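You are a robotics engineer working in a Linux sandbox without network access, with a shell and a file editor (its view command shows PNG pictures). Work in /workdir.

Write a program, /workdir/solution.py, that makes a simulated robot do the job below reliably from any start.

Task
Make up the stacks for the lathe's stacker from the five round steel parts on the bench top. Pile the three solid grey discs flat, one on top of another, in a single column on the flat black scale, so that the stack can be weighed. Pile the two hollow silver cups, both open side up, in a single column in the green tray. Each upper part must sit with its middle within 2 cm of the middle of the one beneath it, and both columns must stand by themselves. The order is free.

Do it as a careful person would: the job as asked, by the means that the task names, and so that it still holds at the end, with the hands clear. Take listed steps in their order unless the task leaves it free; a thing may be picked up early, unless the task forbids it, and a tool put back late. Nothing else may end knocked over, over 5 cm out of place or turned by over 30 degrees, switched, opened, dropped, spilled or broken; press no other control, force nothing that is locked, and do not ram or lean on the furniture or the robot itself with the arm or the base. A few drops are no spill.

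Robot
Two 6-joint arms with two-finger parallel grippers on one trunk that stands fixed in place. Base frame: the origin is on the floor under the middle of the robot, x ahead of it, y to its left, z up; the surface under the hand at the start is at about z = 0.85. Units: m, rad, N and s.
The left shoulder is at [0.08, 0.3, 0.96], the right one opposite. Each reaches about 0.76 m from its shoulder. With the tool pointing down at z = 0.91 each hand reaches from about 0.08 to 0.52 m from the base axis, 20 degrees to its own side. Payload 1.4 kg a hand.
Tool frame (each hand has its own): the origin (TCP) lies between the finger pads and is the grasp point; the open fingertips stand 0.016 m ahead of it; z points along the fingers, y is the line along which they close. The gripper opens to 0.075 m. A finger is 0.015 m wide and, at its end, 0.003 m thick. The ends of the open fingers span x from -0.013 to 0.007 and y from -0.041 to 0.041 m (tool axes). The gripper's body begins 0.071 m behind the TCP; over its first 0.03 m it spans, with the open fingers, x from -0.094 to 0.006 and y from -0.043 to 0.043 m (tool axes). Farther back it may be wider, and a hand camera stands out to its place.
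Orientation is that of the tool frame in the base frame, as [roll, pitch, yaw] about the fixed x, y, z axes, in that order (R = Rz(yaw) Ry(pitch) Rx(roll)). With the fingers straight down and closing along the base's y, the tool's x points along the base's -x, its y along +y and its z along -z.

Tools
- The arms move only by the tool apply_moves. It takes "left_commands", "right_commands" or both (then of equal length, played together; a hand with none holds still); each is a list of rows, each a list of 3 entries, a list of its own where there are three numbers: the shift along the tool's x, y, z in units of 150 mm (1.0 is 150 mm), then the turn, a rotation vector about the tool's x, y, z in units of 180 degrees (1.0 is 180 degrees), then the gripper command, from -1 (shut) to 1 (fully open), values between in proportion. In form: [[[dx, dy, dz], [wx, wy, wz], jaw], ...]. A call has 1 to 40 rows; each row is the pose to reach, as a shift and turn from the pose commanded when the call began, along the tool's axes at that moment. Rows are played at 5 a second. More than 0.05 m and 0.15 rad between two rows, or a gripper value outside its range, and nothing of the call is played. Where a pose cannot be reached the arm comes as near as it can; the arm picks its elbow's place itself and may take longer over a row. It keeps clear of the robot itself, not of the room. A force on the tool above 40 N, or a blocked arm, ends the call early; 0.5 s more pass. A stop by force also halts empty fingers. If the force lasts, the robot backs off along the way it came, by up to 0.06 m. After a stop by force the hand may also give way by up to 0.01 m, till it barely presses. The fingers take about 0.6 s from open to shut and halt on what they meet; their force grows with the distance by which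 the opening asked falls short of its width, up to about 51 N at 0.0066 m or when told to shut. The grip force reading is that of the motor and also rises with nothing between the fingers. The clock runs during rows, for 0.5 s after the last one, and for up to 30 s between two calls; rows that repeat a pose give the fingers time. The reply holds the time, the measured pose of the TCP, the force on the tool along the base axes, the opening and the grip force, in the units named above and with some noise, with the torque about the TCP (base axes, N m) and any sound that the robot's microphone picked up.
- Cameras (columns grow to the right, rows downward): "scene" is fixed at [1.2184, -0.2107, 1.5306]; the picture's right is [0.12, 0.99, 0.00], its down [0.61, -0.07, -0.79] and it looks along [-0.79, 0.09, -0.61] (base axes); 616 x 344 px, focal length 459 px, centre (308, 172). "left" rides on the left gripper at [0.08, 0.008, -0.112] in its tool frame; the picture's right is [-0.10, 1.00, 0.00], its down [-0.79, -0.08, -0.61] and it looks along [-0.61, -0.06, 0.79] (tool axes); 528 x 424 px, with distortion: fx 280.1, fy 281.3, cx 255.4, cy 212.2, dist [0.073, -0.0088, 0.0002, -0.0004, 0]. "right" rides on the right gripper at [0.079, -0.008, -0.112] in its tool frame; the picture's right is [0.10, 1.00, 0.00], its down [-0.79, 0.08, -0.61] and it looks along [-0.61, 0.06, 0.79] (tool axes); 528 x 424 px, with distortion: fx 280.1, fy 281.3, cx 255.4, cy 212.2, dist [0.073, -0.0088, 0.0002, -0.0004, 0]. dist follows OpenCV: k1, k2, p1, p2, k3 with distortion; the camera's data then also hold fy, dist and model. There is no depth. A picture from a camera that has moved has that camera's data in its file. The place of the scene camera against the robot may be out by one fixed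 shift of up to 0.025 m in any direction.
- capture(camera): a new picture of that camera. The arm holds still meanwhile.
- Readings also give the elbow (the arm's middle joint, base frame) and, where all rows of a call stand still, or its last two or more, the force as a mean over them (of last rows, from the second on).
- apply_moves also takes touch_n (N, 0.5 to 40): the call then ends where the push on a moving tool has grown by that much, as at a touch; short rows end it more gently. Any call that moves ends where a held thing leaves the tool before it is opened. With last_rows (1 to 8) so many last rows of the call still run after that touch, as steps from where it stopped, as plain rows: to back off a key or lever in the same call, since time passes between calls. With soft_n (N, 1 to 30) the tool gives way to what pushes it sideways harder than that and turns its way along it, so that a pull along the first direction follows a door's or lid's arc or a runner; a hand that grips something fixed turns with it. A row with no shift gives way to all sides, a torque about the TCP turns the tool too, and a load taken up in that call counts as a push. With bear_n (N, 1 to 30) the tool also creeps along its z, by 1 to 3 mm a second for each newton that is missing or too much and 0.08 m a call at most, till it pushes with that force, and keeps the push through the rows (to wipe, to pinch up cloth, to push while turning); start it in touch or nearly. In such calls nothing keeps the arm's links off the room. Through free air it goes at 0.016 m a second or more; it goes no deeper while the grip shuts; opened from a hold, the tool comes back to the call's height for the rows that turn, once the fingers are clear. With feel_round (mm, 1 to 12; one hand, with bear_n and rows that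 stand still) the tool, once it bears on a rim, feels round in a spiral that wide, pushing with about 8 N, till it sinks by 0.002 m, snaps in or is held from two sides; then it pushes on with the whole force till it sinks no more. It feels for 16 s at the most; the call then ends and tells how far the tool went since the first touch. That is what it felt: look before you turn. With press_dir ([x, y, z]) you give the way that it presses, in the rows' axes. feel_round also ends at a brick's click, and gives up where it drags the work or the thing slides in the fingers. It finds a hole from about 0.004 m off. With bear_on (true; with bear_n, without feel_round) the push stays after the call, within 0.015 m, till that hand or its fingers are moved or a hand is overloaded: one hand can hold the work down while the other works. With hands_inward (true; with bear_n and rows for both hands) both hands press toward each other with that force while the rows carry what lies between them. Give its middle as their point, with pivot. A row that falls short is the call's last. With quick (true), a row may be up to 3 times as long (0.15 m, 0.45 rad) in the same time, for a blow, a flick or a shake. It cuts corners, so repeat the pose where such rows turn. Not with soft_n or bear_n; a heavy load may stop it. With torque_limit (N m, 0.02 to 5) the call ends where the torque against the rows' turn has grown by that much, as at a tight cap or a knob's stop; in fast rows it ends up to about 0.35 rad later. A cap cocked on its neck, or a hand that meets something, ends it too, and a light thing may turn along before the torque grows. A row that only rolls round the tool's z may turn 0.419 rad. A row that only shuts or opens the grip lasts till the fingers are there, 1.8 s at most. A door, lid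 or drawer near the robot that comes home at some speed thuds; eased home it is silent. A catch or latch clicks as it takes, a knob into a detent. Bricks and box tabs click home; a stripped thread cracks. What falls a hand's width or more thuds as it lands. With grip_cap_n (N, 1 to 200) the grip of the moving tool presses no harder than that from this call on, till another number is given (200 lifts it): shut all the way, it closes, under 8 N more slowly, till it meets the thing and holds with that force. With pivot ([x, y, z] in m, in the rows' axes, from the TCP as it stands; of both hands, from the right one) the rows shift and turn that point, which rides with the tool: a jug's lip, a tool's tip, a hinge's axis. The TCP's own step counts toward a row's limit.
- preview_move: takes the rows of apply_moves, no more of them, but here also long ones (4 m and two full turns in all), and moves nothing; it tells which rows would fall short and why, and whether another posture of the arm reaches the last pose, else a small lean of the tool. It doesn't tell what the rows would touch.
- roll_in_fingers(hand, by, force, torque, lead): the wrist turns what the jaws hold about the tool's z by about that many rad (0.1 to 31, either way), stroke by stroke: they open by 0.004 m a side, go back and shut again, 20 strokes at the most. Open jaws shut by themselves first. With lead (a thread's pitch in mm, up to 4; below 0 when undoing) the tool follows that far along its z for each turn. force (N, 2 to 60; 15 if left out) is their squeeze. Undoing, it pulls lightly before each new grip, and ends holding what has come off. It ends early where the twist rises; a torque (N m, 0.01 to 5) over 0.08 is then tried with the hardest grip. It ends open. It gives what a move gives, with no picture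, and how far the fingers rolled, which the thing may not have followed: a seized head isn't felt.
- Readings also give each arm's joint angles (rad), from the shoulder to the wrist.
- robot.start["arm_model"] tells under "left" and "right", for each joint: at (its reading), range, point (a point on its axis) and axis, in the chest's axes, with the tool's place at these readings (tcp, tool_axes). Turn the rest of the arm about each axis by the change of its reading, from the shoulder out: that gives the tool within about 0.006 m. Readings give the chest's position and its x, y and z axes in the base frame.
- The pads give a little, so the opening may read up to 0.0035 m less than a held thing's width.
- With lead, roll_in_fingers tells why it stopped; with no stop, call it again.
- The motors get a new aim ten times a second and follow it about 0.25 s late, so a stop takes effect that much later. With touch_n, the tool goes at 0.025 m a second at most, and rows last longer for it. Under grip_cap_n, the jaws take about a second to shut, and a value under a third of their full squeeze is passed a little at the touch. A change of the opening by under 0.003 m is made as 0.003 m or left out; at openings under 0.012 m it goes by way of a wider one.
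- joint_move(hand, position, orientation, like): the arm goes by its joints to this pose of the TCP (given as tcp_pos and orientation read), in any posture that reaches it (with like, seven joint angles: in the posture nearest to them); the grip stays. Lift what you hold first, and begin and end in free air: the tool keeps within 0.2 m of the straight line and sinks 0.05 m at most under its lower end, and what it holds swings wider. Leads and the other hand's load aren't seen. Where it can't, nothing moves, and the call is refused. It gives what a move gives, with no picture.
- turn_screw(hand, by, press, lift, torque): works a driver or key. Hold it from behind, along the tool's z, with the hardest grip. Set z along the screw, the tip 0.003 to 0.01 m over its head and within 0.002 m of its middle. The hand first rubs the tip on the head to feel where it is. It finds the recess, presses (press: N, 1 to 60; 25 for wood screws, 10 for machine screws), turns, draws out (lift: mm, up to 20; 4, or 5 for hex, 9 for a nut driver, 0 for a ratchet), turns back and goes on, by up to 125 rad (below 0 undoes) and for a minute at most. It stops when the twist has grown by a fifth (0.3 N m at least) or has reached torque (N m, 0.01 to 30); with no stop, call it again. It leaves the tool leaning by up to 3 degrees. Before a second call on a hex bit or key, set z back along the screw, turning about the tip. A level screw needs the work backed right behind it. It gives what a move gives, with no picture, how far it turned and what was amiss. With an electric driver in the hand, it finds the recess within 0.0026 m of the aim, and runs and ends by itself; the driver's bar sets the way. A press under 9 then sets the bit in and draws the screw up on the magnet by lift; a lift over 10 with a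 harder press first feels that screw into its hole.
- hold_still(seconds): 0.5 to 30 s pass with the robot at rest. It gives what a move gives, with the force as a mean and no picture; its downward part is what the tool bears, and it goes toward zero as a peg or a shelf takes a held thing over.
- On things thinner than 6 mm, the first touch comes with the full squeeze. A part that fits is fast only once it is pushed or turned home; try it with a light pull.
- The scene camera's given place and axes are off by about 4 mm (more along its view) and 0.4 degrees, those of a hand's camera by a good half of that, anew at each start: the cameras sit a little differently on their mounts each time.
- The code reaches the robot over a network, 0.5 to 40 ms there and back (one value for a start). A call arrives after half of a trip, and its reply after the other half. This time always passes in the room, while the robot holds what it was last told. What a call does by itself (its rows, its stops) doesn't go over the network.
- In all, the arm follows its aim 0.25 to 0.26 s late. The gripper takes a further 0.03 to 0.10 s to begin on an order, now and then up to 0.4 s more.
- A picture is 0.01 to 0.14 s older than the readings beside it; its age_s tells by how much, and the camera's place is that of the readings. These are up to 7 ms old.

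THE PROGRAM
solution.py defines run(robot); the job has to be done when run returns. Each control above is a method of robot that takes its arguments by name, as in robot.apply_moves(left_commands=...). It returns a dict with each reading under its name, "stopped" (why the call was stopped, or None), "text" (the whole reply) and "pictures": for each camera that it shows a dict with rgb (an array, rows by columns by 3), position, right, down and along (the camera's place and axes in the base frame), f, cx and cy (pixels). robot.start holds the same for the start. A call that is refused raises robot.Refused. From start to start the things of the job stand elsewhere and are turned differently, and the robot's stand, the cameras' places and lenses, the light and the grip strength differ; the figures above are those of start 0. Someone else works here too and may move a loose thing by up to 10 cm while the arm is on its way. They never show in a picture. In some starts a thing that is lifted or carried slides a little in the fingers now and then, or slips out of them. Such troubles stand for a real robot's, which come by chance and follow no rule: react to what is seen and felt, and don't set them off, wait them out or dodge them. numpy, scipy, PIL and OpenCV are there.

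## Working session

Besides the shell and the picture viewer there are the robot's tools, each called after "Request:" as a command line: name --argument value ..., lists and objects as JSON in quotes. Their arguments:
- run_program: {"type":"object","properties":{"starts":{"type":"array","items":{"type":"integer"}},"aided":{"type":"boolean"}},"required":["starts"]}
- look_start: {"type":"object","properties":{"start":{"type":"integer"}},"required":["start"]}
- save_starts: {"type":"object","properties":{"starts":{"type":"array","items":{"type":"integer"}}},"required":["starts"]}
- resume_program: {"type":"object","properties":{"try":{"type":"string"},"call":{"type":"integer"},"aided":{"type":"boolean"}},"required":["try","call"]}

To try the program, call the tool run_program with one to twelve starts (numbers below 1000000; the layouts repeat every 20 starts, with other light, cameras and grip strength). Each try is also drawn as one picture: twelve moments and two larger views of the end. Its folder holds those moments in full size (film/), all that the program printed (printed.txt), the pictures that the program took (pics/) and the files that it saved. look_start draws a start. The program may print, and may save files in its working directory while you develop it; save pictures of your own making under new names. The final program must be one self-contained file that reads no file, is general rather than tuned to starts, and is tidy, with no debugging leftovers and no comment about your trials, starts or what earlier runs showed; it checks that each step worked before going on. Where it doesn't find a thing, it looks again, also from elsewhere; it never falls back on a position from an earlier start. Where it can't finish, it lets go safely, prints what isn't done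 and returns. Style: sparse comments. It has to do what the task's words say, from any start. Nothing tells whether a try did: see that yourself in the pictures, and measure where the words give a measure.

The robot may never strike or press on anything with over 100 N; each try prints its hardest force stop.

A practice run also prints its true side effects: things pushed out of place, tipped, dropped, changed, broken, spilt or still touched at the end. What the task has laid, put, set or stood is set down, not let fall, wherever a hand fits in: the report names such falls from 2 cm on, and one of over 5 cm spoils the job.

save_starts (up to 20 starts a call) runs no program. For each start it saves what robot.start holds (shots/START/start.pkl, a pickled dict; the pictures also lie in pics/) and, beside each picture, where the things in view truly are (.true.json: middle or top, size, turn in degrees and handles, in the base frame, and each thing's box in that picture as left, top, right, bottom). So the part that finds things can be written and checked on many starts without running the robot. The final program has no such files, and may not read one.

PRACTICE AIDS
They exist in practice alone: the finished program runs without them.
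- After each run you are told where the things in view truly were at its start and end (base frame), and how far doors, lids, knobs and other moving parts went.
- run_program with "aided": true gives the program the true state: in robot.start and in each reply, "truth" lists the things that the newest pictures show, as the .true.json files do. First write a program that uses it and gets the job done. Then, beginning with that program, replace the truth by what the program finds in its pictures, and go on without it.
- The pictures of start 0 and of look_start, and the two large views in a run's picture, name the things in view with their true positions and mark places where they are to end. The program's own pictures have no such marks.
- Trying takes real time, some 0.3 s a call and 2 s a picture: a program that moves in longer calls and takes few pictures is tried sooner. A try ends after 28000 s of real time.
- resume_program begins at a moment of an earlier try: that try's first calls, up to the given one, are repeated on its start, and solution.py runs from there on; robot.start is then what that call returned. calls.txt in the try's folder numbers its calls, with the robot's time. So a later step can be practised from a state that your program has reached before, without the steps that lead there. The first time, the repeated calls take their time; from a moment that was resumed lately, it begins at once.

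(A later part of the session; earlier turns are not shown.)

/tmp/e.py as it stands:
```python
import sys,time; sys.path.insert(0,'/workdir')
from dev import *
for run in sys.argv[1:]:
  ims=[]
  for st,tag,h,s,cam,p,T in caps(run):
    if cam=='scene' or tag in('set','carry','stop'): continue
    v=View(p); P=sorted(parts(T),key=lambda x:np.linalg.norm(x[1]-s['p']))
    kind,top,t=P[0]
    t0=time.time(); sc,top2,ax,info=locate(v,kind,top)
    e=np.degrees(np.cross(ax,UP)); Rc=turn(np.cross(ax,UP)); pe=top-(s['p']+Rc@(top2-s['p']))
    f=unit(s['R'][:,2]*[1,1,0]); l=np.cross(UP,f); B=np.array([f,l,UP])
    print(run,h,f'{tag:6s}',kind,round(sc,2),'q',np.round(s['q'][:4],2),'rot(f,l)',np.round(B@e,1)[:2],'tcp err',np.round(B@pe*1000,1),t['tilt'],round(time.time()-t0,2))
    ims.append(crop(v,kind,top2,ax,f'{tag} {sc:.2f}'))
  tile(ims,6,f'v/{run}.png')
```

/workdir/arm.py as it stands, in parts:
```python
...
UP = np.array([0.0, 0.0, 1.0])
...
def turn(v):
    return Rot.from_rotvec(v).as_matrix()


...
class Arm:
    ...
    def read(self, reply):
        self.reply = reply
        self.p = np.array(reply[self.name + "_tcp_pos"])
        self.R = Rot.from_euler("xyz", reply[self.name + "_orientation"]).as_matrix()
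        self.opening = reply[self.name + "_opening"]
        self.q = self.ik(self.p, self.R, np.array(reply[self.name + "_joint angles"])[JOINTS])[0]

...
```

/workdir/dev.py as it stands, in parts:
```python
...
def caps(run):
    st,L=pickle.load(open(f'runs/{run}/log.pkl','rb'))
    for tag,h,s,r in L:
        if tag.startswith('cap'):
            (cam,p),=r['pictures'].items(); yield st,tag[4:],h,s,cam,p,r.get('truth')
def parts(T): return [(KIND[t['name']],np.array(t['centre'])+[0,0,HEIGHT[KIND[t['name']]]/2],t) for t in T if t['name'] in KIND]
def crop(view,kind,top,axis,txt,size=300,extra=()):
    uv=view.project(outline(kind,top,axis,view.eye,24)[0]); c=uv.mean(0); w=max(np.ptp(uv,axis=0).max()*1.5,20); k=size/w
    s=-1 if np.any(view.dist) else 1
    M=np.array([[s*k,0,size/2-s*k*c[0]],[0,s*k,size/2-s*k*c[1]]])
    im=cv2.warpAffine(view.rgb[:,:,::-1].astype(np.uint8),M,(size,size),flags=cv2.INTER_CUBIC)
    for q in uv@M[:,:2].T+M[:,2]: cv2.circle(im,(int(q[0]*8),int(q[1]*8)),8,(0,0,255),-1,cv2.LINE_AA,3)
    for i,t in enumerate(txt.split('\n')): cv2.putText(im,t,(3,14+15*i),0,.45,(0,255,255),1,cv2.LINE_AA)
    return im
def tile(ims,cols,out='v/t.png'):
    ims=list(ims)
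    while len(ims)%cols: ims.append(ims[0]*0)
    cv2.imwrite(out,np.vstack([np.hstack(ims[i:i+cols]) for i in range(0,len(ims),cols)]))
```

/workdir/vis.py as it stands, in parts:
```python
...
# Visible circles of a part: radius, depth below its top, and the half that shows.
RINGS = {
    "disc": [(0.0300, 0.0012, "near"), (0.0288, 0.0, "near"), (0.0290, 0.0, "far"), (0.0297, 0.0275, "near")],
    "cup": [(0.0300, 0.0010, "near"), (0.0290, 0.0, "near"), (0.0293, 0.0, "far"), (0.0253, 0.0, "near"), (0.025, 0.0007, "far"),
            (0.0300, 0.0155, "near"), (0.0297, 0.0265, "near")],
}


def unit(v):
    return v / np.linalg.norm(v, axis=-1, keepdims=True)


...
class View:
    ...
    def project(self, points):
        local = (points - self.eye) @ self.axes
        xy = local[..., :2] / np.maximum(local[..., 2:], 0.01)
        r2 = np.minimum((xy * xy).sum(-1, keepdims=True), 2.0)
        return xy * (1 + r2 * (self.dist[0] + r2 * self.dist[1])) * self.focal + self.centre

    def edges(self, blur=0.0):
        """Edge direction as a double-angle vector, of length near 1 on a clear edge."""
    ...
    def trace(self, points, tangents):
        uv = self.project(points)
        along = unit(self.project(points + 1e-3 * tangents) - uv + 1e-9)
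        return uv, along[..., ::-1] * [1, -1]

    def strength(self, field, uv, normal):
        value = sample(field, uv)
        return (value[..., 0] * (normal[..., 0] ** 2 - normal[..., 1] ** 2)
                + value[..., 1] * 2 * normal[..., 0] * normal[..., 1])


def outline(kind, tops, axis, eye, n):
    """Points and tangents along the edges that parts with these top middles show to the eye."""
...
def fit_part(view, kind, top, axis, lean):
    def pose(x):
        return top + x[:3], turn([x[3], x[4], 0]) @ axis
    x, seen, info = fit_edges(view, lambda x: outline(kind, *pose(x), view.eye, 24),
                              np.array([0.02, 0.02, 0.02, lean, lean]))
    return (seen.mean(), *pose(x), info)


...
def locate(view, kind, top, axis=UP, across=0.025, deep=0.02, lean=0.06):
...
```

View /workdir/runs/005_start2/film.png

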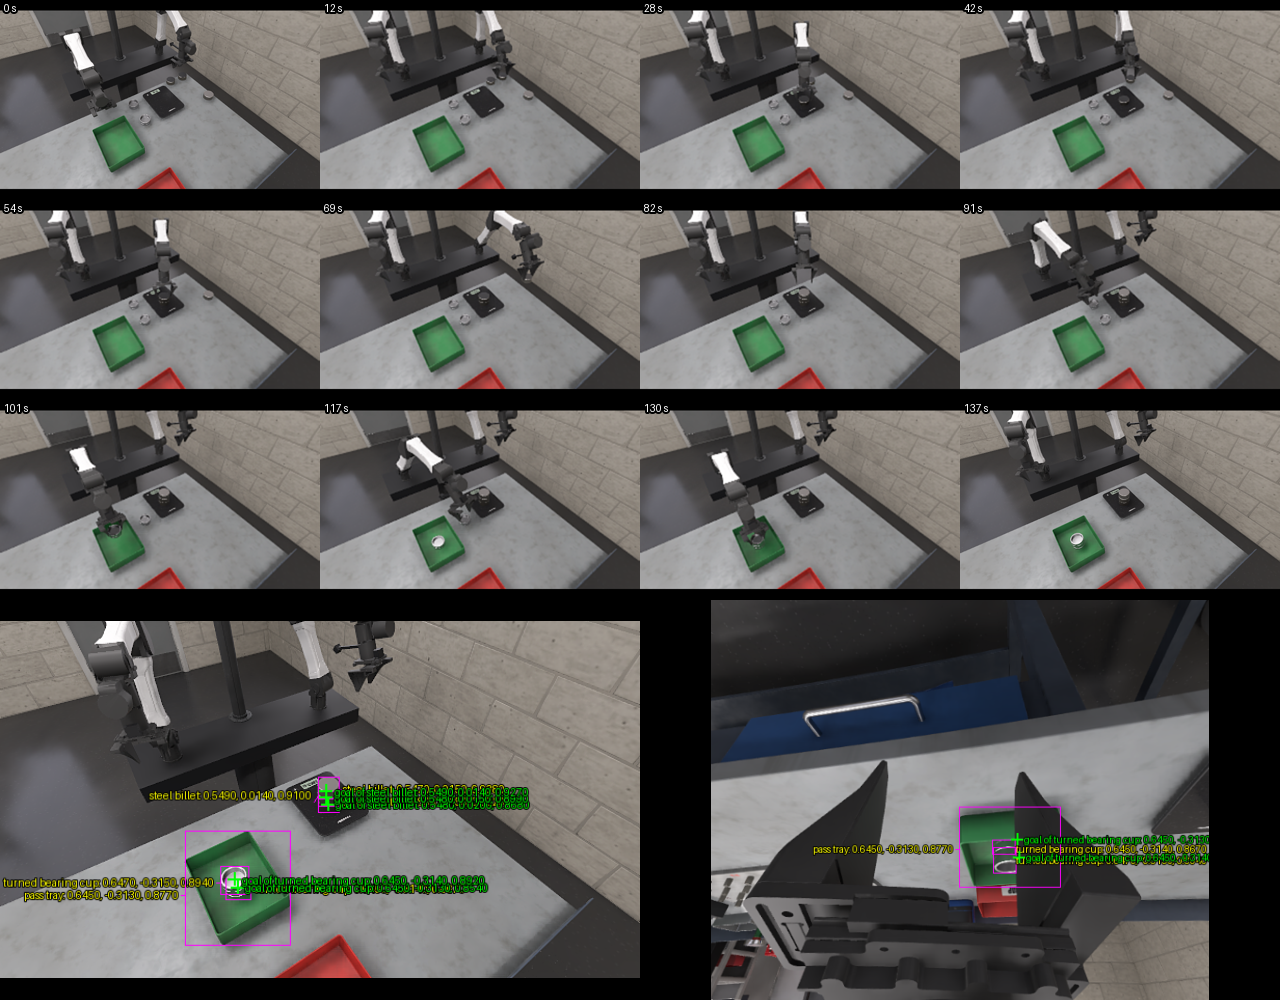

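```bash
cd /workdir && python - <<'E'
import re
s=open('vis.py').read()
a=s.index('RINGS = {');b=s.index('def unit')
s=s[:a]+'''RINGS = {
    "disc": [(0.0298, 0.0012, "near"), (0.0286, 0.0, "near"), (0.0292, 0.0002, "far"), (0.0298, 0.0272, "near")],
    "cup": [(0.0298, 0.0012, "near"), (0.0288, 0.0002, "near"), (0.0290, 0.0, "far"), (0.0254, 0.0004, "near"),
            (0.0254, 0.0006, "far"), (0.0300, 0.0162, "near"), (0.0298, 0.0262, "near")],
}


'''+s[b:]
open('vis.py','w').write(s)
E
python /tmp/e.py 005_start2 005_start3 005_start5; cat shots/2/pics/000_scene.true.json | head -c 3500
```

```text
005_start2 left look   disc 0.76 q [ 0.11 -0.27  2.08  0.81] rot(f,l) [ 0.1 -0.7] tcp err [1.5 1.4 7.5] 0 0.13
005_start2 left hover  disc 0.79 q [0.11 0.03 2.1  0.48] rot(f,l) [-0.1 -1.7] tcp err [-0.5  0.4  4.7] 0 0.22
005_start2 left down   disc 0.73 q [0.11 0.11 2.19 0.33] rot(f,l) [-0.1 -1.9] tcp err [ 0.  -0.7  4.1] 0 0.18
005_start2 left lift   disc 0.73 q [ 0.1  -0.15  2.1   0.68] rot(f,l) [-0.1 -1.6] tcp err [-0.6  0.5  3.3] 0 0.18
005_start2 left above  disc 0.62 q [0.52 0.92 0.79 0.91] rot(f,l) [-0.4 -1.5] tcp err [ 0.1 -1.6  1.3] 1 0.18
005_start2 left away   disc 0.6 q [0.52 0.8  0.86 0.96] rot(f,l) [0.  0.4] tcp err [ 3.1 -1.7  3.3] 0 0.16
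005_start2 left look   disc 0.75 q [ 0.37 -0.23  2.05  0.76] rot(f,l) [ 0.6 -0.4] tcp err [ 2.3 -1.2  7.1] 0 0.12
005_start2 left hover  disc 0.76 q [0.37 0.07 2.06 0.44] rot(f,l) [ 0.3 -1.6] tcp err [ 0.  -2.4  4. ] 0 0.18
005_start2 left down   disc 0.69 q [0.37 0.15 2.16 0.28] rot(f,l) [ 0.4 -1.4] tcp err [ 0.1 -2.3  4. ] 0 0.19
005_start2 left lift   disc 0.7 q [ 0.36 -0.1   2.05  0.65] rot(f,l) [ 0.4 -2. ] tcp err [-0.5 -1.4  3.3] 1 0.18
005_start2 left above  disc 0.6 q [0.52 0.89 0.75 0.95] rot(f,l) [ 0.1 -1.8] tcp err [ 0.1 -4.7  1.4] 1 0.18
005_start2 left away   disc 0.68 q [0.52 0.8  0.76 1.03] rot(f,l) [ 0.5 -0.2] tcp err [ 3.9 -2.7  3.4] 0 0.16
005_start2 left look   disc 0.56 q [0.04 0.57 1.16 0.8 ] rot(f,l) [-0.3  0.1] tcp err [3.5 2.4 7.3] 0 0.12
005_start2 left hover  disc 0.61 q [0.04 0.88 0.9  0.73] rot(f,l) [ 0.3 -1. ] tcp err [0.7 1.2 4.6] 0 0.18
005_start2 left down   disc 0.64 q [0.04 0.92 0.99 0.6 ] rot(f,l) [-0.4 -1.5] tcp err [0.6 1.5 4.3] 0 0.2
005_start2 left lift   disc 0.7 q [0.04 0.74 0.88 0.92] rot(f,l) [-0.5 -3.1] tcp err [-1.2 -0.3  2.7] 2 0.18
005_start2 left above  disc 0.63 q [0.52 0.79 0.84 0.88] rot(f,l) [-0.4 -1.7] tcp err [-0.1 -4.9  1.4] 1 0.17
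005_start2 left away   disc 0.57 q [0.52 0.76 0.73 1.03] rot(f,l) [ 0.8 -0.3] tcp err [ 3.2 -4.6  3.9] 0 0.16
005_start2 right look   cup 0.49 q [ 0.38 -0.03  1.9   0.68] rot(f,l) [-0.1  1.5] tcp err [-10.2  -1.    2. ] 0 0.17
005_start2 right hover  cup 0.53 q [0.38 0.26 1.86 0.43] rot(f,l) [0.6 0.9] tcp err [-8.3 -2.8 -2.1] 0 0.29
005_start2 right down   cup 0.54 q [0.38 0.34 1.93 0.27] rot(f,l) [ 0.  -0.2] tcp err [-7.5 -5.1 -2.5] 0 0.26
005_start2 right lift   cup 0.61 q [0.38 0.09 1.89 0.57] rot(f,l) [ 0.5 -0.1] tcp err [-7.9 -1.5 -2.6] 1 0.26
005_start2 right above  cup 0.65 q [-0.02  0.96  0.81  0.78] rot(f,l) [0.9 0.2] tcp err [-5.7 -0.4 -3.6] 1 0.27
005_start2 right away   cup 0.73 q [-0.02  0.84  0.87  0.84] rot(f,l) [0.8 2.5] tcp err [-5.3 -0.3 -2.4] 0 0.24
005_start2 right look   cup 0.54 q [0.29 0.44 1.36 0.72] rot(f,l) [-0.5  1.5] tcp err [-11.2   1.2   1.7] 0 0.18
005_start2 right hover  cup 0.52 q [0.29 0.74 1.16 0.61] rot(f,l) [0.3 0.9] tcp err [-7.7 -3.2 -2.1] 0 0.27
005_start2 right down   cup 0.55 q [0.29 0.79 1.23 0.49] rot(f,l) [ 0.4 -0.2] tcp err [-6.5 -3.2 -3.3] 0 0.26
005_start2 right lift   cup 0.62 q [0.29 0.58 1.27 0.68] rot(f,l) [ 0.5 -0.7] tcp err [-6.3 -2.1 -4.2] 1 0.26
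005_start2 right above  cup 0.62 q [-0.02  0.92  0.78  0.81] rot(f,l) [ 1.1 -0.2] tcp err [-5.8 -1.5 -4.6] 1 0.25
005_start2 right away   cup 0.79 q [-0.02  0.82  0.82  0.88] rot(f,l) [0.7 1.8] tcp err [-4.1 -2.1 -4.3] 0 0.23
005_start3 left look   disc 0.71 q [ 0.07 -0.02  1.82  0.99] rot(f,l) [-0.6  1.7] tcp err [5.1 3.8 0.4] 0 0.11
005_start3 left hover  disc 0.77 q [0.07 0.27 1.78 0.74] rot(f,l) [-0.9  0.6] tcp err [ 2.9  2.7 -1.9] 0 0.17
005_start3 left down   disc 0.73 q [0.07 0.33 1.87 0.6 ] rot(f,l) [-1.1  0.4] tcp err [ 3.8  1.7 -2.2] 0 0.19
005_start3 left lift   disc 0.76 q [0.07 0.11 1.81 0.89] rot(f,l) [-1.1  0.5] tcp err [ 2.9  0.9 -2.5] 0 0.18
005_start3 left above  disc 0.68 q [0.36 0.91 0.77 1.1 ] rot(f,l) [-0.9  1.4] tcp err [ 2.2  4.8 -5.2] 0 0.17
005_start3 left away   disc 0.66 q [0.35 0.82 0.76 1.22] rot(f,l) [-0.6  2.6] tcp err [ 5.5  2.8 -3.8] 0 0.15
005_start3 left look   disc 0.72 q [-0.15  0.09  1.73  0.91] rot(f,l) [-0.9  1.1] tcp err [2.7 3.8 1. ] 0 0.12
005_start3 left hover  disc 0.78 q [-0.15  0.37  1.65  0.7 ] rot(f,l) [-1.4  0.7] tcp err [ 3.3  2.5 -1.3] 0 0.18
005_start3 left down   disc 0.74 q [-0.15  0.43  1.73  0.56] rot(f,l) [-1.4  0.5] tcp err [ 4.   2.  -2.2] 0 0.18
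005_start3 left lift   disc 0.75 q [-0.15  0.21  1.68  0.84] rot(f,l) [-1.5  0.6] tcp err [ 2.8  1.3 -3.8] 0 0.18
005_start3 left above  disc 0.72 q [0.36 0.82 0.84 1.07] rot(f,l) [-1.2  0.3] tcp err [ 2.6  3.8 -4.4] 1 0.18
005_start3 left away   disc 0.68 q [0.35 0.75 0.81 1.17] rot(f,l) [-0.4  2.1] tcp err [ 5.   3.5 -3.5] 0 0.16
005_start3 left look   disc 0.55 q [-0.05  0.59  1.1   0.9 ] rot(f,l) [-1.   2.5] tcp err [6.2 4.9 1. ] 0 0.12
005_start3 left hover  disc 0.04 q [-0.05  0.92  0.8   0.86] rot(f,l) [0.1 0. ] tcp err [ 2.9 -1.   1. ] 0 0.18
005_start3 left look   disc 0.58 q [0.02 0.3  1.48 0.91] rot(f,l) [-0.5  2.9] tcp err [6.6 4.1 2.6] 0 0.12
005_start3 left hover  disc 0.64 q [0.01 0.58 1.35 0.75] rot(f,l) [-1.2  1. ] tcp err [ 4.5  1.3 -2.5] 0 0.19
005_start3 left down   disc 0.66 q [0.02 0.62 1.45 0.61] rot(f,l) [-1.4  0.5] tcp err [ 4.8  3.  -2.6] 0 0.18
005_start3 left lift   disc 0.78 q [0.02 0.42 1.31 0.97] rot(f,l) [-1.3  0.6] tcp err [ 2.6  2.  -3.4] 1 0.17
005_start3 left above  disc 0.68 q [0.35 0.8  0.77 1.12] rot(f,l) [-1.  1.] tcp err [ 2.3  4.2 -4.8] 0 0.17
005_start3 left away   disc 0.64 q [0.35 0.76 0.68 1.26] rot(f,l) [-0.7 -1.2] tcp err [ 3.7  2.7 28.5] 0 0.15
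005_start3 right look   cup 0.55 q [0.33 0.58 1.06 1.26] rot(f,l) [-3.1  7.4] tcp err [-6.7 -2.8 12.4] 0 0.15
005_start3 right hover  cup 0.42 q [0.32 0.9  0.77 1.22] rot(f,l) [ 0.9 11. ] tcp err [-10.7  -9.2  16. ] 0 0.27
005_start3 right down   cup 0.53 q [0.32 0.92 0.9  1.09] rot(f,l) [-1.8  4.5] tcp err [-5.8 -6.8 -3. ] 0 0.25
005_start3 right lift   cup 0.66 q [0.32 0.71 0.94 1.24] rot(f,l) [-1.5  5.5] tcp err [-4.2 -5.1 -4.1] 1 0.24
005_start3 right above  cup 0.71 q [-0.21  0.81  0.99  1.08] rot(f,l) [-1.6  6.4] tcp err [-5.6  2.2 -2.2] 2 0.25
005_start3 right away   cup 0.68 q [-0.21  0.71  1.02  1.17] rot(f,l) [-2.1  7.1] tcp err [-6.8  4.   1.3] 0 0.21
005_start3 right look   cup 0.51 q [0.55 0.58 1.05 1.2 ] rot(f,l) [-2.   5.3] tcp err [-9.9 -7.8  3.5] 0 0.15
005_start3 right hover  cup 0.58 q [0.56 0.9  0.77 1.14] rot(f,l) [-2.4  3.6] tcp err [ -8.6 -11.7  -5.2] 0 0.29
005_start3 right down   cup 0.55 q [0.55 0.89 0.86 1.06] rot(f,l) [-2.3  3.6] tcp err [ -8.5 -11.1  -3.8] 0 0.25
005_start5 left look   disc 0.77 q [ 0.27 -0.18  2.01  0.79] rot(f,l) [0.3 3.3] tcp err [ 1.2  4.3 -2.5] 0 0.11
005_start5 left hover  disc 0.73 q [0.26 0.13 2.   0.49] rot(f,l) [0.6 2.8] tcp err [ 1.8  0.4 -3.1] 0 0.14
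005_start5 left look   disc 0.74 q [ 0.37 -0.06  1.9   0.78] rot(f,l) [0.5 3.3] tcp err [ 1.2  4.8 -3.2] 0 0.11
005_start5 left hover  disc 0.79 q [0.37 0.23 1.87 0.52] rot(f,l) [0.2 2.7] tcp err [-0.   1.9 -3.8] 0 0.17
005_start5 left down   disc 0.67 q [0.37 0.29 1.96 0.37] rot(f,l) [0.4 2.5] tcp err [ 0.8  3.  -4. ] 0 0.17
005_start5 left lift   disc 0.71 q [0.37 0.06 1.9  0.66] rot(f,l) [0.4 2.8] tcp err [-1.4  1.2 -5.5] 0 0.17
005_start5 left above  disc 0.68 q [0.52 0.92 0.8  0.9 ] rot(f,l) [0.  2.9] tcp err [-2.9  3.  -6.5] 0 0.18
005_start5 left away   disc 0.64 q [0.52 0.84 0.77 1.01] rot(f,l) [0.3 4.4] tcp err [-0.6  1.6 -5.4] 0 0.16
005_start5 left look   disc 0.76 q [0.02 0.21 1.63 0.75] rot(f,l) [-0.1  2.8] tcp err [ 0.7  1.2 -5. ] 0 0.12
005_start5 left hover  disc 0.79 q [0.02 0.49 1.53 0.56] rot(f,l) [-0.4  2.8] tcp err [ 0.4 -1.7 -4.7] 0 0.17
005_start5 left down   disc 0.61 q [0.02 0.55 1.6  0.43] rot(f,l) [-0.4  2.7] tcp err [ 1.1 -1.3 -4.8] 0 0.18
005_start5 left lift   disc 0.66 q [0.02 0.34 1.55 0.7 ] rot(f,l) [-0.4  2.3] tcp err [-0.5 -0.8 -6.5] 1 0.18
005_start5 left above  disc 0.7 q [0.52 0.88 0.77 0.94] rot(f,l) [-0.3  2.6] tcp err [-2.9  2.2 -6.9] 1 0.18
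005_start5 left away   disc 0.65 q [0.52 0.81 0.73 1.05] rot(f,l) [0.9 3. ] tcp err [-0.5  3.3 -7.1] 0 0.17
005_start5 left look   disc 0.63 q [0.24 0.68 1.17 0.37] rot(f,l) [-0.3  4.1] tcp err [ 2.1  0.6 -8. ] 0 0.13
005_start5 left hover  disc 0.63 q [0.24 1.03 0.78 0.37] rot(f,l) [-0.5  3.4] tcp err [  1.3  -1.7 -10.5] 0 0.18
005_start5 left down   disc 0.58 q [0.23 1.08 0.86 0.26] rot(f,l) [-1.3  3. ] tcp err [ 0.5 -3.4 -9.1] 0 0.18
005_start5 left lift   disc 0.63 q [0.24 0.83 0.89 0.5 ] rot(f,l) [-0.7  2.5] tcp err [  0.4   0.6 -13.1] 2 0.18
005_start5 left above  disc 0.64 q [0.52 0.5  1.5  0.2 ] rot(f,l) [-0.1  4.7] tcp err [  0.6   2.1 -11.6] 1 0.18
005_start5 left away   disc 0.57 q [0.52 0.4  1.48 0.32] rot(f,l) [-0.8  4.3] tcp err [ 2.5  1.8 -8.9] 0 0.17
005_start5 right look   cup 0.57 q [0.43 0.29 1.45 1.22] rot(f,l) [-0.6  5.2] tcp err [ 0.9 -3.4 25.4] 0 0.15
005_start5 right hover  cup 0.51 q [0.43 0.57 1.33 1.06] rot(f,l) [1.3 5. ] tcp err [-2.3 -3.1 10.8] 0 0.29
005_start5 right down   cup 0.6 q [0.43 0.61 1.44 0.92] rot(f,l) [-0.9 -1. ] tcp err [-1.7 -0.2  1.8] 0 0.27
005_start5 right lift   cup 0.67 q [0.43 0.41 1.41 1.15] rot(f,l) [-0.6 -0.6] tcp err [-3.1 -1.9  2.8] 0 0.33
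005_start5 right above  cup 0.68 q [-0.29  0.71  1.18  1.08] rot(f,l) [-1.8  0.1] tcp err [-2.8 -1.4  1.9] 1 0.27
005_start5 right away   cup 0.68 q [-0.29  0.6   1.2   1.17] rot(f,l) [-0.3  6.5] tcp err [-0.7 -4.1 11.7] 0 0.23
005_start5 right look   cup 0.63 q [0.1  0.61 1.07 0.91] rot(f,l) [-1.4  0.2] tcp err [-10.   -1.6   9.2] 0 0.16
005_start5 right hover  cup 0.61 q [0.1  0.95 0.75 0.87] rot(f,l) [-0.5 -1.8] tcp err [-5.7 -2.2  2. ] 0 0.27
005_start5 right down   cup 0.58 q [0.1  0.97 0.88 0.73] rot(f,l) [-0.3 -2.2] tcp err [-4.9  0.1  1.5] 0 0.27
005_start5 right lift   cup 0.7 q [0.1  0.76 0.93 0.9 ] rot(f,l) [-0.1 -2.4] tcp err [-4.8 -2.4  0.6] 1 0.27
005_start5 right above  cup 0.66 q [-0.29  0.33  1.71  0.55] rot(f,l) [-0.5 -1.7] tcp err [-4.8 -4.3  1.7] 1 0.27
005_start5 right away   cup 0.75 q [-0.29  0.22  1.69  0.68] rot(f,l) [-1.1 -0. ] tcp err [-3.7 -1.7  2. ] 0 0.23
{"time_s": 0.0, "things": [{"name": "steel billet", "centre": [0.408, 0.165, 0.864], "size": [0.06, 0.06, 0.028], "yaw": 88.0, "tilt": 0, "foot_top_z": [0.85, 0.878], "box": [320, 128, 337, 144]}, {"name": "parts scale pan", "top": [0.548, 0.02, 0.868], "size": [0.146, 0.14], "yaw": -90.0}, {"name": "steel billet", "centre": [0.647, 0.277, 0.864], "size": [0.06, 0.06, 0.028], "yaw": 55.0, "tilt": 0, "foot_top_z": [0.85, 0.878], "box": [391, 154, 411, 173]}, {"name": "steel billet", "centre": [0.412, 0.262, 0.864], "size": [0.06, 0.06, 0.028], "yaw": -117.0, "tilt": 0, "foot_top_z": [0.85, 0.878], "box": [342, 119, 360, 135]}, {"name": "turned bearing cup", "centre": [0.461, -0.14, 0.863], "size": [0.06, 0.06, 0.027], "yaw": 31.0, "tilt": 0, "foot_top_z": [0.85, 0.877], "box": [247, 171, 268, 191]}, {"name": "pass tray", "top": [0.645, -0.313, 0.854], "size": [0.214, 0.164], "yaw": 0.0}, {"name":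 "turned bearing cup", "centre": [0.596, -0.139, 0.863], "size": [0.06, 0.06, 0.027], "yaw": -157.0, "tilt": 0, "foot_top_z": [0.85, 0.877], "box": [269, 200, 291, 222]}, {"name": "pass tray", "centre": [0.645, -0.313, 0.877], "size": [0.22, 0.17, 0.055], "yaw": 0.0, "tilt": 0, "foot_top_z": [0.85, 0.905], "box": [178, 202, 279, 312]}, {"name": "left bench drawer", "centre": [0.582, -0.524, 0.713], "handles": [[0.362, -0.524, 0.745]], "moves": "slides", "axis": [-1.0, 0.0, 0.0], "now": 0.0, "shut_open": [0.0, 0.38]}, {"name": "parts scale", "centre": [0.53, 0.02, 0.859], "size": [0.17, 0.22, 0.018], "yaw": -90.0, "tilt": 0, "foot_top_z": [0.85, 0.868], "box": [275, 145, 355, 208]}]}
```

View /workdir/v/005_start5.png

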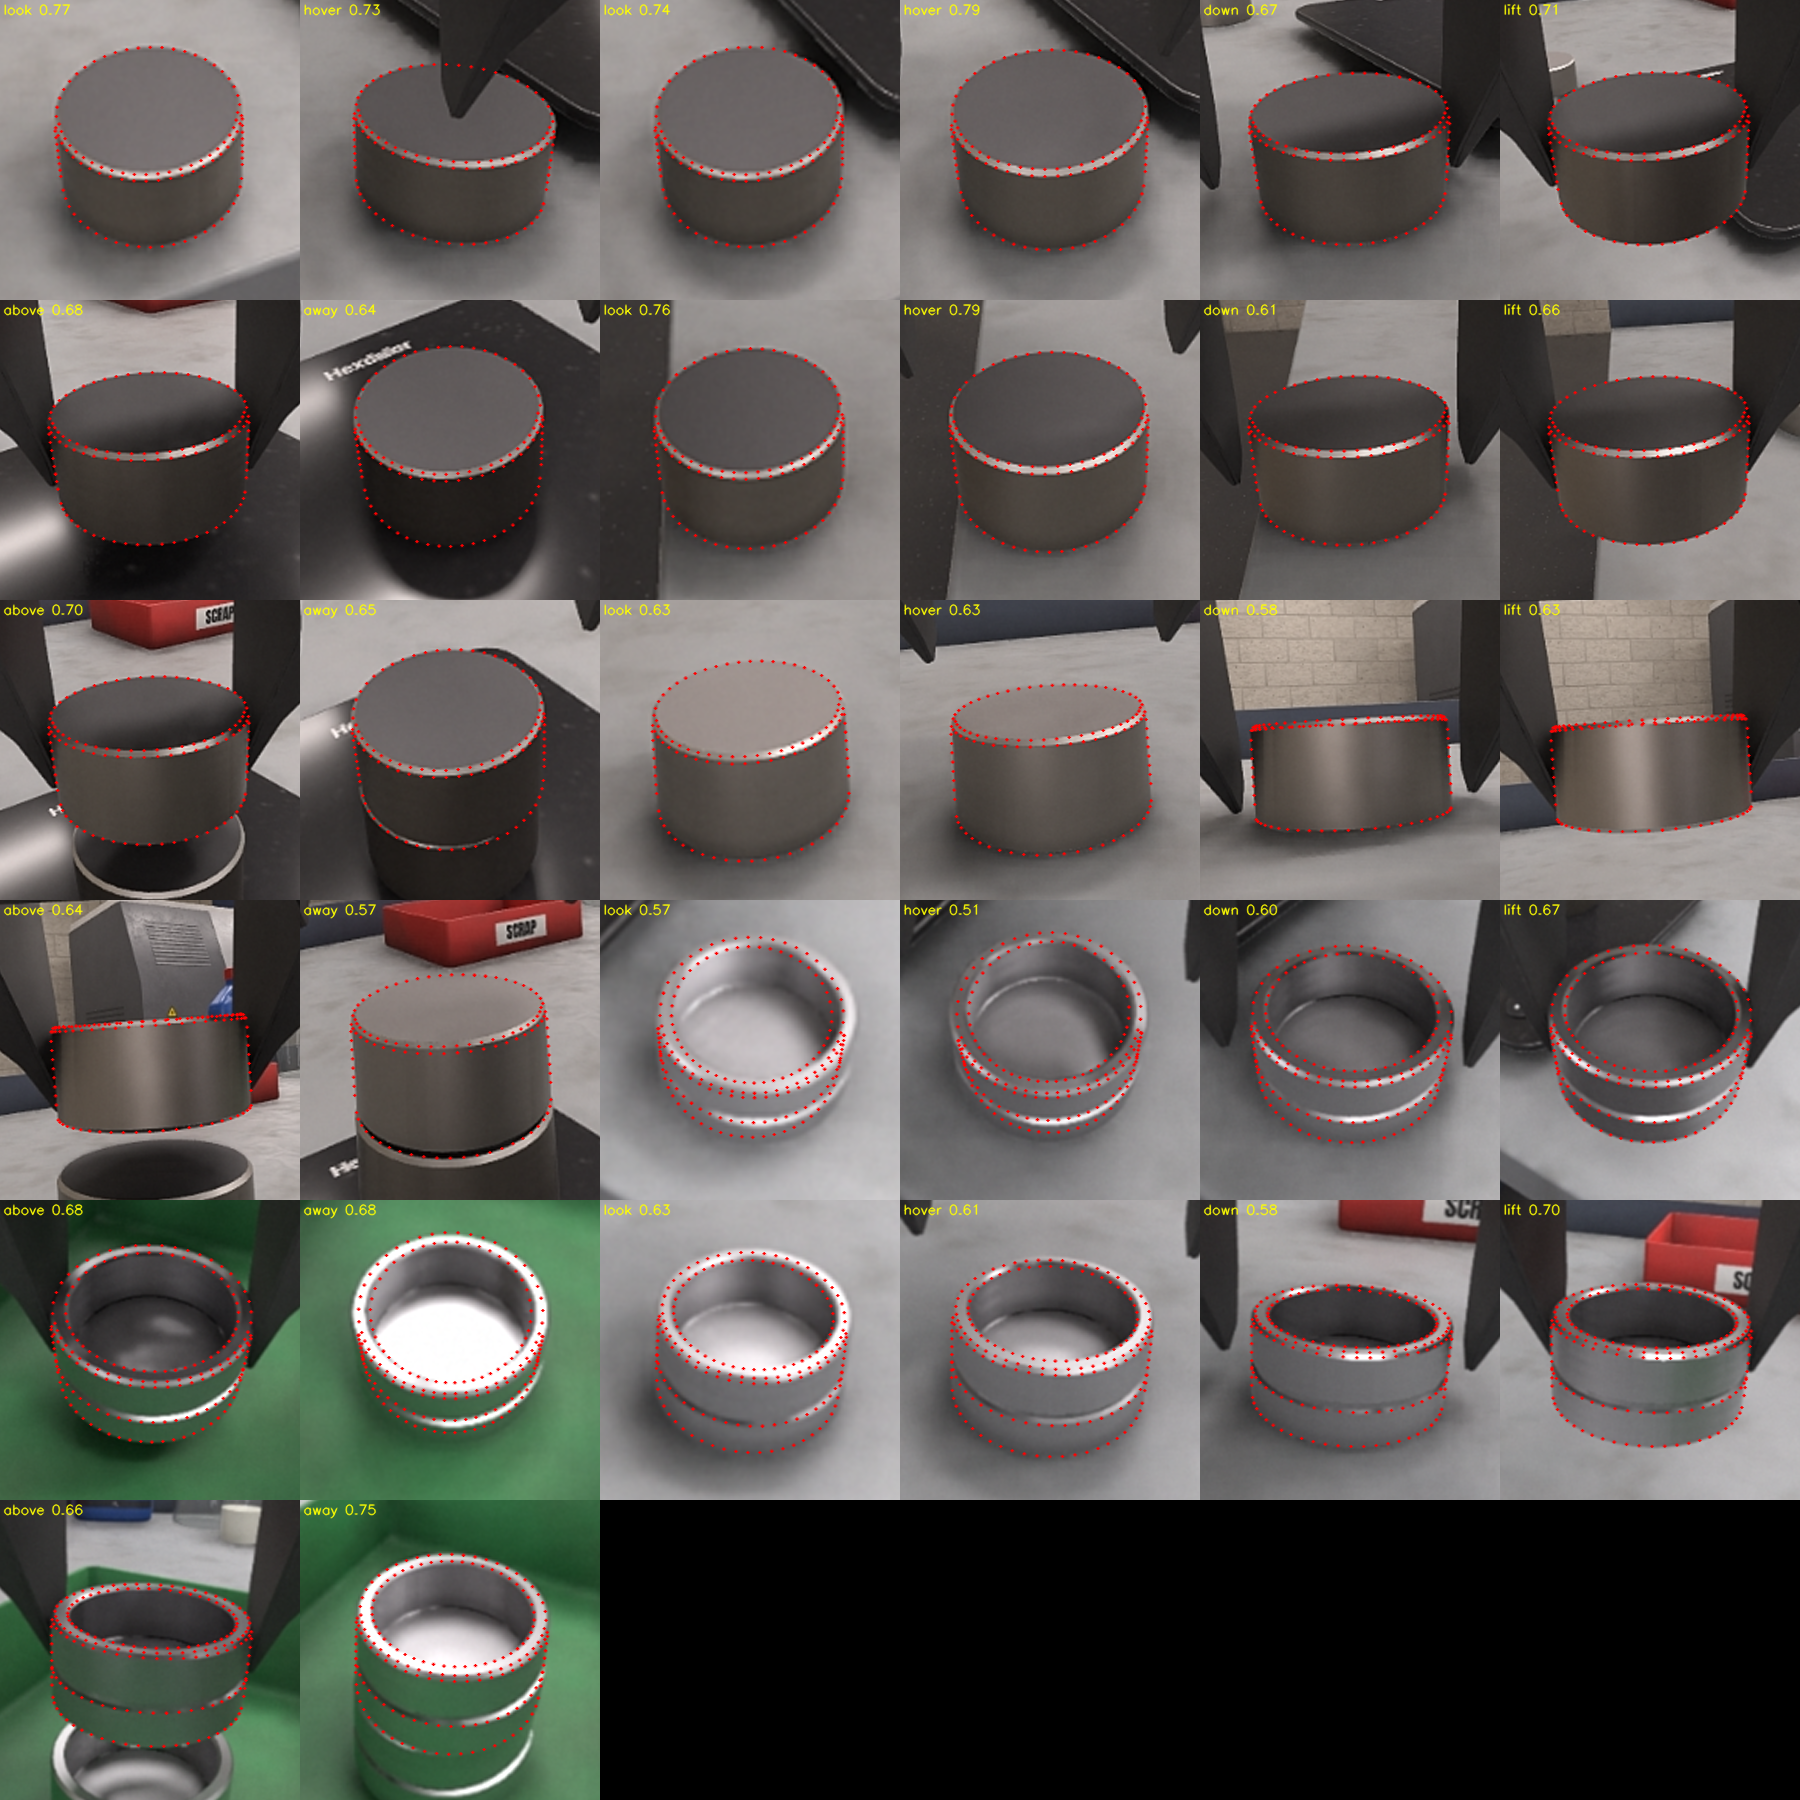

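```bash
cd /workdir && cat > /tmp/c.py <<'E'
import sys,time; sys.path.insert(0,'/workdir')
from dev import *
import vis
rng=np.random.default_rng(0)
F=[]
for run in ['005_start2','005_start3','005_start5']:
  for st,tag,h,s,cam,p,T in caps(run):
    if cam=='scene' or tag in('set','carry','stop') or h=='left': continue
    v=View(p); P=sorted(parts(T),key=lambda x:np.linalg.norm(x[1]-s['p']))
    kind,top,t=P[0]
    sc,top2,ax,info=locate(v,kind,top)
    res=[]
    ray=unit(top2-v.eye)
    for i in range(30):
        d=np.linalg.norm(top2-v.eye)
        t0=top2+ray*d*rng.uniform(-.1,.05)+rng.normal(0,.0012,3)
        res.append(fit_part(v,kind,t0,turn(np.r_[rng.normal(0,.03,2),0])@UP,.06))
    res.sort(key=lambda r:-r[0])
    def err(top2,ax):
        e=np.degrees(np.cross(ax,UP)); Rc=turn(np.cross(ax,UP)); pe=top-(s['p']+Rc@(top2-s['p']))
        f=unit(s['R'][:,2]*[1,1,0]); l=np.cross(UP,f); B=np.array([f,l,UP])
        return np.round(B@e,1)[:2],np.round(B@pe*1000,1)
    print(run,f'{tag:6s}',round(sc,2),*err(top2,ax),'|',round(res[0][0],2),*err(*res[0][1:3]),'n near best',sum(np.linalg.norm(r[1]-res[0][1])<.002 for r in res))
    F.append((p,res[0][1],res[0][2],tag))
pickle.dump(F,open('/tmp/cups.pkl','wb'))
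tile([crop(View(p),'cup',t,a,tag) for p,t,a,tag in F],6)
E
python /tmp/c.py
```

```text
005_start2 look   0.49 [-0.1  1.5] [-10.2  -1.    2. ] | 0.5 [0.4 1.6] [-9.5 -1.9  1.9] n near best 15
005_start2 hover  0.53 [0.6 0.9] [-8.3 -2.8 -2.1] | 0.54 [0.6 0.7] [-8.3 -2.7 -2.2] n near best 23
005_start2 down   0.54 [ 0.  -0.2] [-7.5 -5.1 -2.5] | 0.58 [0.2 0.2] [-7.4 -5.1 -2.5] n near best 29
005_start2 lift   0.61 [ 0.5 -0.1] [-7.9 -1.5 -2.6] | 0.62 [0.6 0. ] [-7.9 -1.5 -2.6] n near best 30
005_start2 above  0.65 [0.9 0.2] [-5.7 -0.4 -3.6] | 0.67 [0.9 0.5] [-5.8 -0.4 -3.5] n near best 29
005_start2 away   0.73 [0.8 2.5] [-5.3 -0.3 -2.4] | 0.74 [0.8 2.2] [-5.2 -0.3 -2.8] n near best 29
005_start2 look   0.54 [-0.5  1.5] [-11.2   1.2   1.7] | 0.54 [-0.4  1.2] [-10.8   1.    0.6] n near best 11
005_start2 hover  0.52 [0.3 0.9] [-7.7 -3.2 -2.1] | 0.53 [0.6 0.4] [-7.3 -3.3 -2.7] n near best 19
005_start2 down   0.55 [ 0.4 -0.2] [-6.5 -3.2 -3.3] | 0.59 [0.4 0.3] [-6.7 -3.2 -3.2] n near best 27
005_start2 lift   0.62 [ 0.5 -0.7] [-6.3 -2.1 -4.2] | 0.63 [ 0.6 -0.5] [-6.3 -2.1 -4.2] n near best 30
005_start2 above  0.62 [ 1.1 -0.2] [-5.8 -1.5 -4.6] | 0.64 [1.  0.1] [-5.9 -1.5 -4.6] n near best 26
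005_start2 away   0.79 [0.7 1.8] [-4.1 -2.1 -4.3] | 0.79 [0.7 1.9] [-4.  -2.  -4.3] n near best 30
005_start3 look   0.55 [-3.1  7.4] [-6.7 -2.8 12.4] | 0.59 [-2.8  6.1] [-7.4 -3.2  8.1] n near best 5
005_start3 hover  0.42 [ 0.9 11. ] [-10.7  -9.2  16. ] | 0.49 [-4.3  5.1] [-9.  -4.7  3.4] n near best 3
005_start3 down   0.53 [-1.8  4.5] [-5.8 -6.8 -3. ] | 0.53 [-1.7  4.6] [-5.7 -6.8 -3.1] n near best 28
005_start3 lift   0.66 [-1.5  5.5] [-4.2 -5.1 -4.1] | 0.66 [-1.4  5.6] [-4.3 -5.1 -4.1] n near best 27
005_start3 above  0.71 [-1.6  6.4] [-5.6  2.2 -2.2] | 0.71 [-1.5  6.4] [-5.5  2.2 -2.3] n near best 26
005_start3 away   0.68 [-2.1  7.1] [-6.8  4.   1.3] | 0.68 [-2.1  7.3] [-6.9  4.   1.8] n near best 11
005_start3 look   0.51 [-2.   5.3] [-9.9 -7.8  3.5] | 0.52 [-2.4  5.2] [-9.5 -7.   3. ] n near best 9
005_start3 hover  0.58 [-2.4  3.6] [ -8.6 -11.7  -5.2] | 0.58 [-2.5  3.6] [ -8.7 -11.6  -5.1] n near best 23
005_start3 down   0.55 [-2.3  3.6] [ -8.5 -11.1  -3.8] | 0.55 [-2.2  3.5] [ -8.5 -11.1  -3.8] n near best 25
005_start5 look   0.57 [-0.6  5.2] [ 0.9 -3.4 25.4] | 0.62 [-1.5  1.7] [-3.3 -0.9 16.4] n near best 1
005_start5 hover  0.51 [1.3 5. ] [-2.3 -3.1 10.8] | 0.54 [-4.8 16.8] [10.9  4.1 12.8] n near best 3
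005_start5 down   0.6 [-0.9 -1. ] [-1.7 -0.2  1.8] | 0.6 [-0.8 -1.4] [-1.7 -0.2  1.9] n near best 16
005_start5 lift   0.67 [-0.6 -0.6] [-3.1 -1.9  2.8] | 0.67 [-1.2 -0.7] [-2.7 -1.9  2.1] n near best 28
005_start5 above  0.68 [-1.8  0.1] [-2.8 -1.4  1.9] | 0.68 [-1.7  0. ] [-2.8 -1.4  1.9] n near best 25
005_start5 away   0.68 [-0.3  6.5] [-0.7 -4.1 11.7] | 0.69 [-0.  6.] [-1.  -4.4 10.7] n near best 26
005_start5 look   0.63 [-1.4  0.2] [-10.   -1.6   9.2] | 0.68 [-0.9 -1.7] [-9.4 -2.2  3.2] n near best 2
005_start5 hover  0.61 [-0.5 -1.8] [-5.7 -2.2  2. ] | 0.62 [-0.2 -1.2] [-5.9 -2.3  2.3] n near best 15
005_start5 down   0.58 [-0.3 -2.2] [-4.9  0.1  1.5] | 0.61 [-0.4 -1.9] [-5.   0.1  1.6] n near best 27
005_start5 lift   0.7 [-0.1 -2.4] [-4.8 -2.4  0.6] | 0.71 [-0.2 -1.9] [-4.8 -2.4  0.7] n near best 28
005_start5 above  0.66 [-0.5 -1.7] [-4.8 -4.3  1.7] | 0.67 [-0.6 -1.5] [-4.9 -4.2  1.8] n near best 26
005_start5 away   0.75 [-1.1 -0. ] [-3.7 -1.7  2. ] | 0.76 [-1.2 -0.1] [-3.8 -1.6  2. ] n near best 29
```

```bash
cd /workdir && cat > /tmp/c2.py <<'E'
import sys; sys.path.insert(0,'/workdir')
from dev import *
F=pickle.load(open('/tmp/cups.pkl','rb'))
def raw(view,top,axis,size=450):
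    uv=view.project(outline('cup',top,axis,view.eye,24)[0]); c=uv.mean(0); w=np.ptp(uv,axis=0).max()*1.3; k=size/w
    M=np.array([[-k,0,size/2+k*c[0]],[0,-k,size/2+k*c[1]]])
    return cv2.warpAffine(view.rgb[:,:,::-1].astype(np.uint8),M,(size,size),flags=cv2.INTER_CUBIC)
tile([raw(View(F[i][0]),F[i][1],F[i][2]) for i in (12,13,14,21,22,23,24,26,3)],3)
E
python /tmp/c2.py
```

```text
(no output)
```

View /workdir/v/t.png

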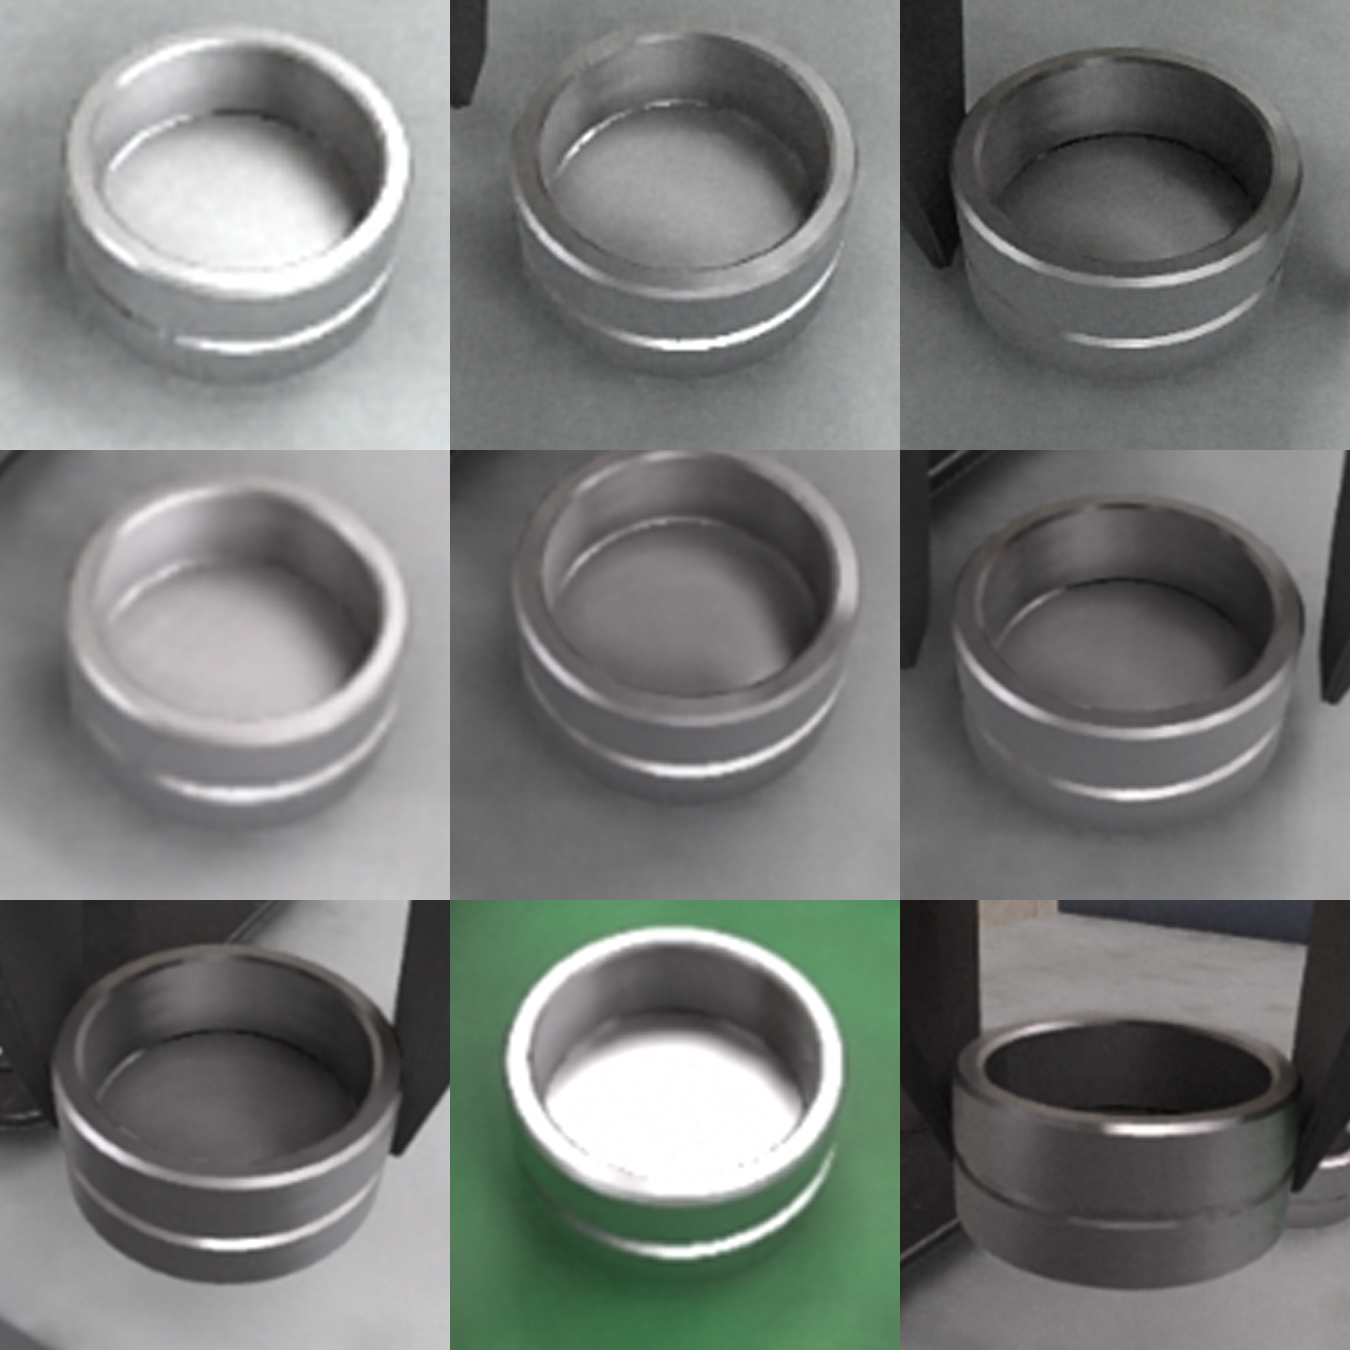

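```bash
cd /workdir && cat > /tmp/c3.py <<'E'
import sys; sys.path.insert(0,'/workdir')
from dev import *
F=pickle.load(open('/tmp/cups.pkl','rb'))
F=[(View(p),t,a) for p,t,a,tag in F if tag in('down','lift','above')]
def sc(r,d,a0,a1,hole=False):
    out=[]
    for v,top,ax in F:
        aw=v.eye-top; u=unit(aw-(aw@ax)*ax); w=np.cross(ax,u)
        an=np.radians(np.r_[np.linspace(a0,a1,12),-np.linspace(a0,a1,12)])[:,None]
        P=top+r*(np.cos(an)*u+np.sin(an)*w)-d*ax; T=np.cos(an)*w-np.sin(an)*u
        s=v.strength(v.edges(),*v.trace(P,T))
        if hole:
            X=P+(v.eye-P)*d/(aw@ax+d); s=s[np.linalg.norm(X-top,axis=1)<.024]
        out+=list(s)
    return np.mean(out) if out else 0
print('side',[(r,round(sc(r/1e4,.0006,65,110),2)) for r in range(230,315,4)])
print('far ',[(r,round(sc(r/1e4,.0012,130,180),2)) for r in range(230,315,4)])
print('near',[(r,round(sc(r/1e4,.0,0,50),2)) for r in range(230,315,4)])
print('floor',[(d,round(sc(.0245,d/1e4,125,180,True),2)) for d in range(180,260,5)])
print('groove',[(d,round(sc(.03,d/1e4,0,60),2)) for d in range(120,180,4)])
print('foot',[(d,round(sc(.03,d/1e4,0,60),2)) for d in range(240,285,4)])
E
python /tmp/c3.py | sed 's/np.float64//g'
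```

```text
side [(230, (0.13)), (234, (0.23)), (238, (0.41)), (242, (0.64)), (246, (0.75)), (250, (0.74)), (254, (0.66)), (258, (0.59)), (262, (0.53)), (266, (0.38)), (270, (0.21)), (274, (0.11)), (278, (0.13)), (282, (0.3)), (286, (0.47)), (290, (0.53)), (294, (0.5)), (298, (0.48)), (302, (0.42)), (306, (0.3)), (310, (0.18)), (314, (0.08))]
far  [(230, (0.13)), (234, (0.2)), (238, (0.29)), (242, (0.37)), (246, (0.44)), (250, (0.49)), (254, (0.54)), (258, (0.59)), (262, (0.63)), (266, (0.66)), (270, (0.68)), (274, (0.7)), (278, (0.69)), (282, (0.66)), (286, (0.65)), (290, (0.67)), (294, (0.7)), (298, (0.72)), (302, (0.73)), (306, (0.73)), (310, (0.72)), (314, (0.69))]
near [(230, (0.08)), (234, (0.08)), (238, (0.12)), (242, (0.21)), (246, (0.35)), (250, (0.53)), (254, (0.65)), (258, (0.68)), (262, (0.68)), (266, (0.61)), (270, (0.51)), (274, (0.47)), (278, (0.53)), (282, (0.66)), (286, (0.72)), (290, (0.74)), (294, (0.67)), (298, (0.55)), (302, (0.61)), (306, (0.62)), (310, (0.55)), (314, (0.44))]
floor [(180, (0.49)), (185, (0.44)), (190, (0.38)), (195, (0.44)), (200, (0.52)), (205, (0.51)), (210, (0.47)), (215, (0.42)), (220, (0.37)), (225, (0.35)), (230, (0.34)), (235, (0.33)), (240, (0.34)), (245, (0.35)), (250, (0.34)), (255, (0.32))]
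groove [(120, (0.25)), (124, (0.32)), (128, (0.4)), (132, (0.44)), (136, (0.43)), (140, (0.39)), (144, (0.38)), (148, (0.39)), (152, (0.4)), (156, (0.41)), (160, (0.52)), (164, (0.58)), (168, (0.53)), (172, (0.38)), (176, (0.25))]
foot [(240, (0.17)), (244, (0.21)), (248, (0.28)), (252, (0.4)), (256, (0.5)), (260, (0.53)), (264, (0.52)), (268, (0.46)), (272, (0.38)), (276, (0.27)), (280, (0.2)), (284, (0.17))]
```

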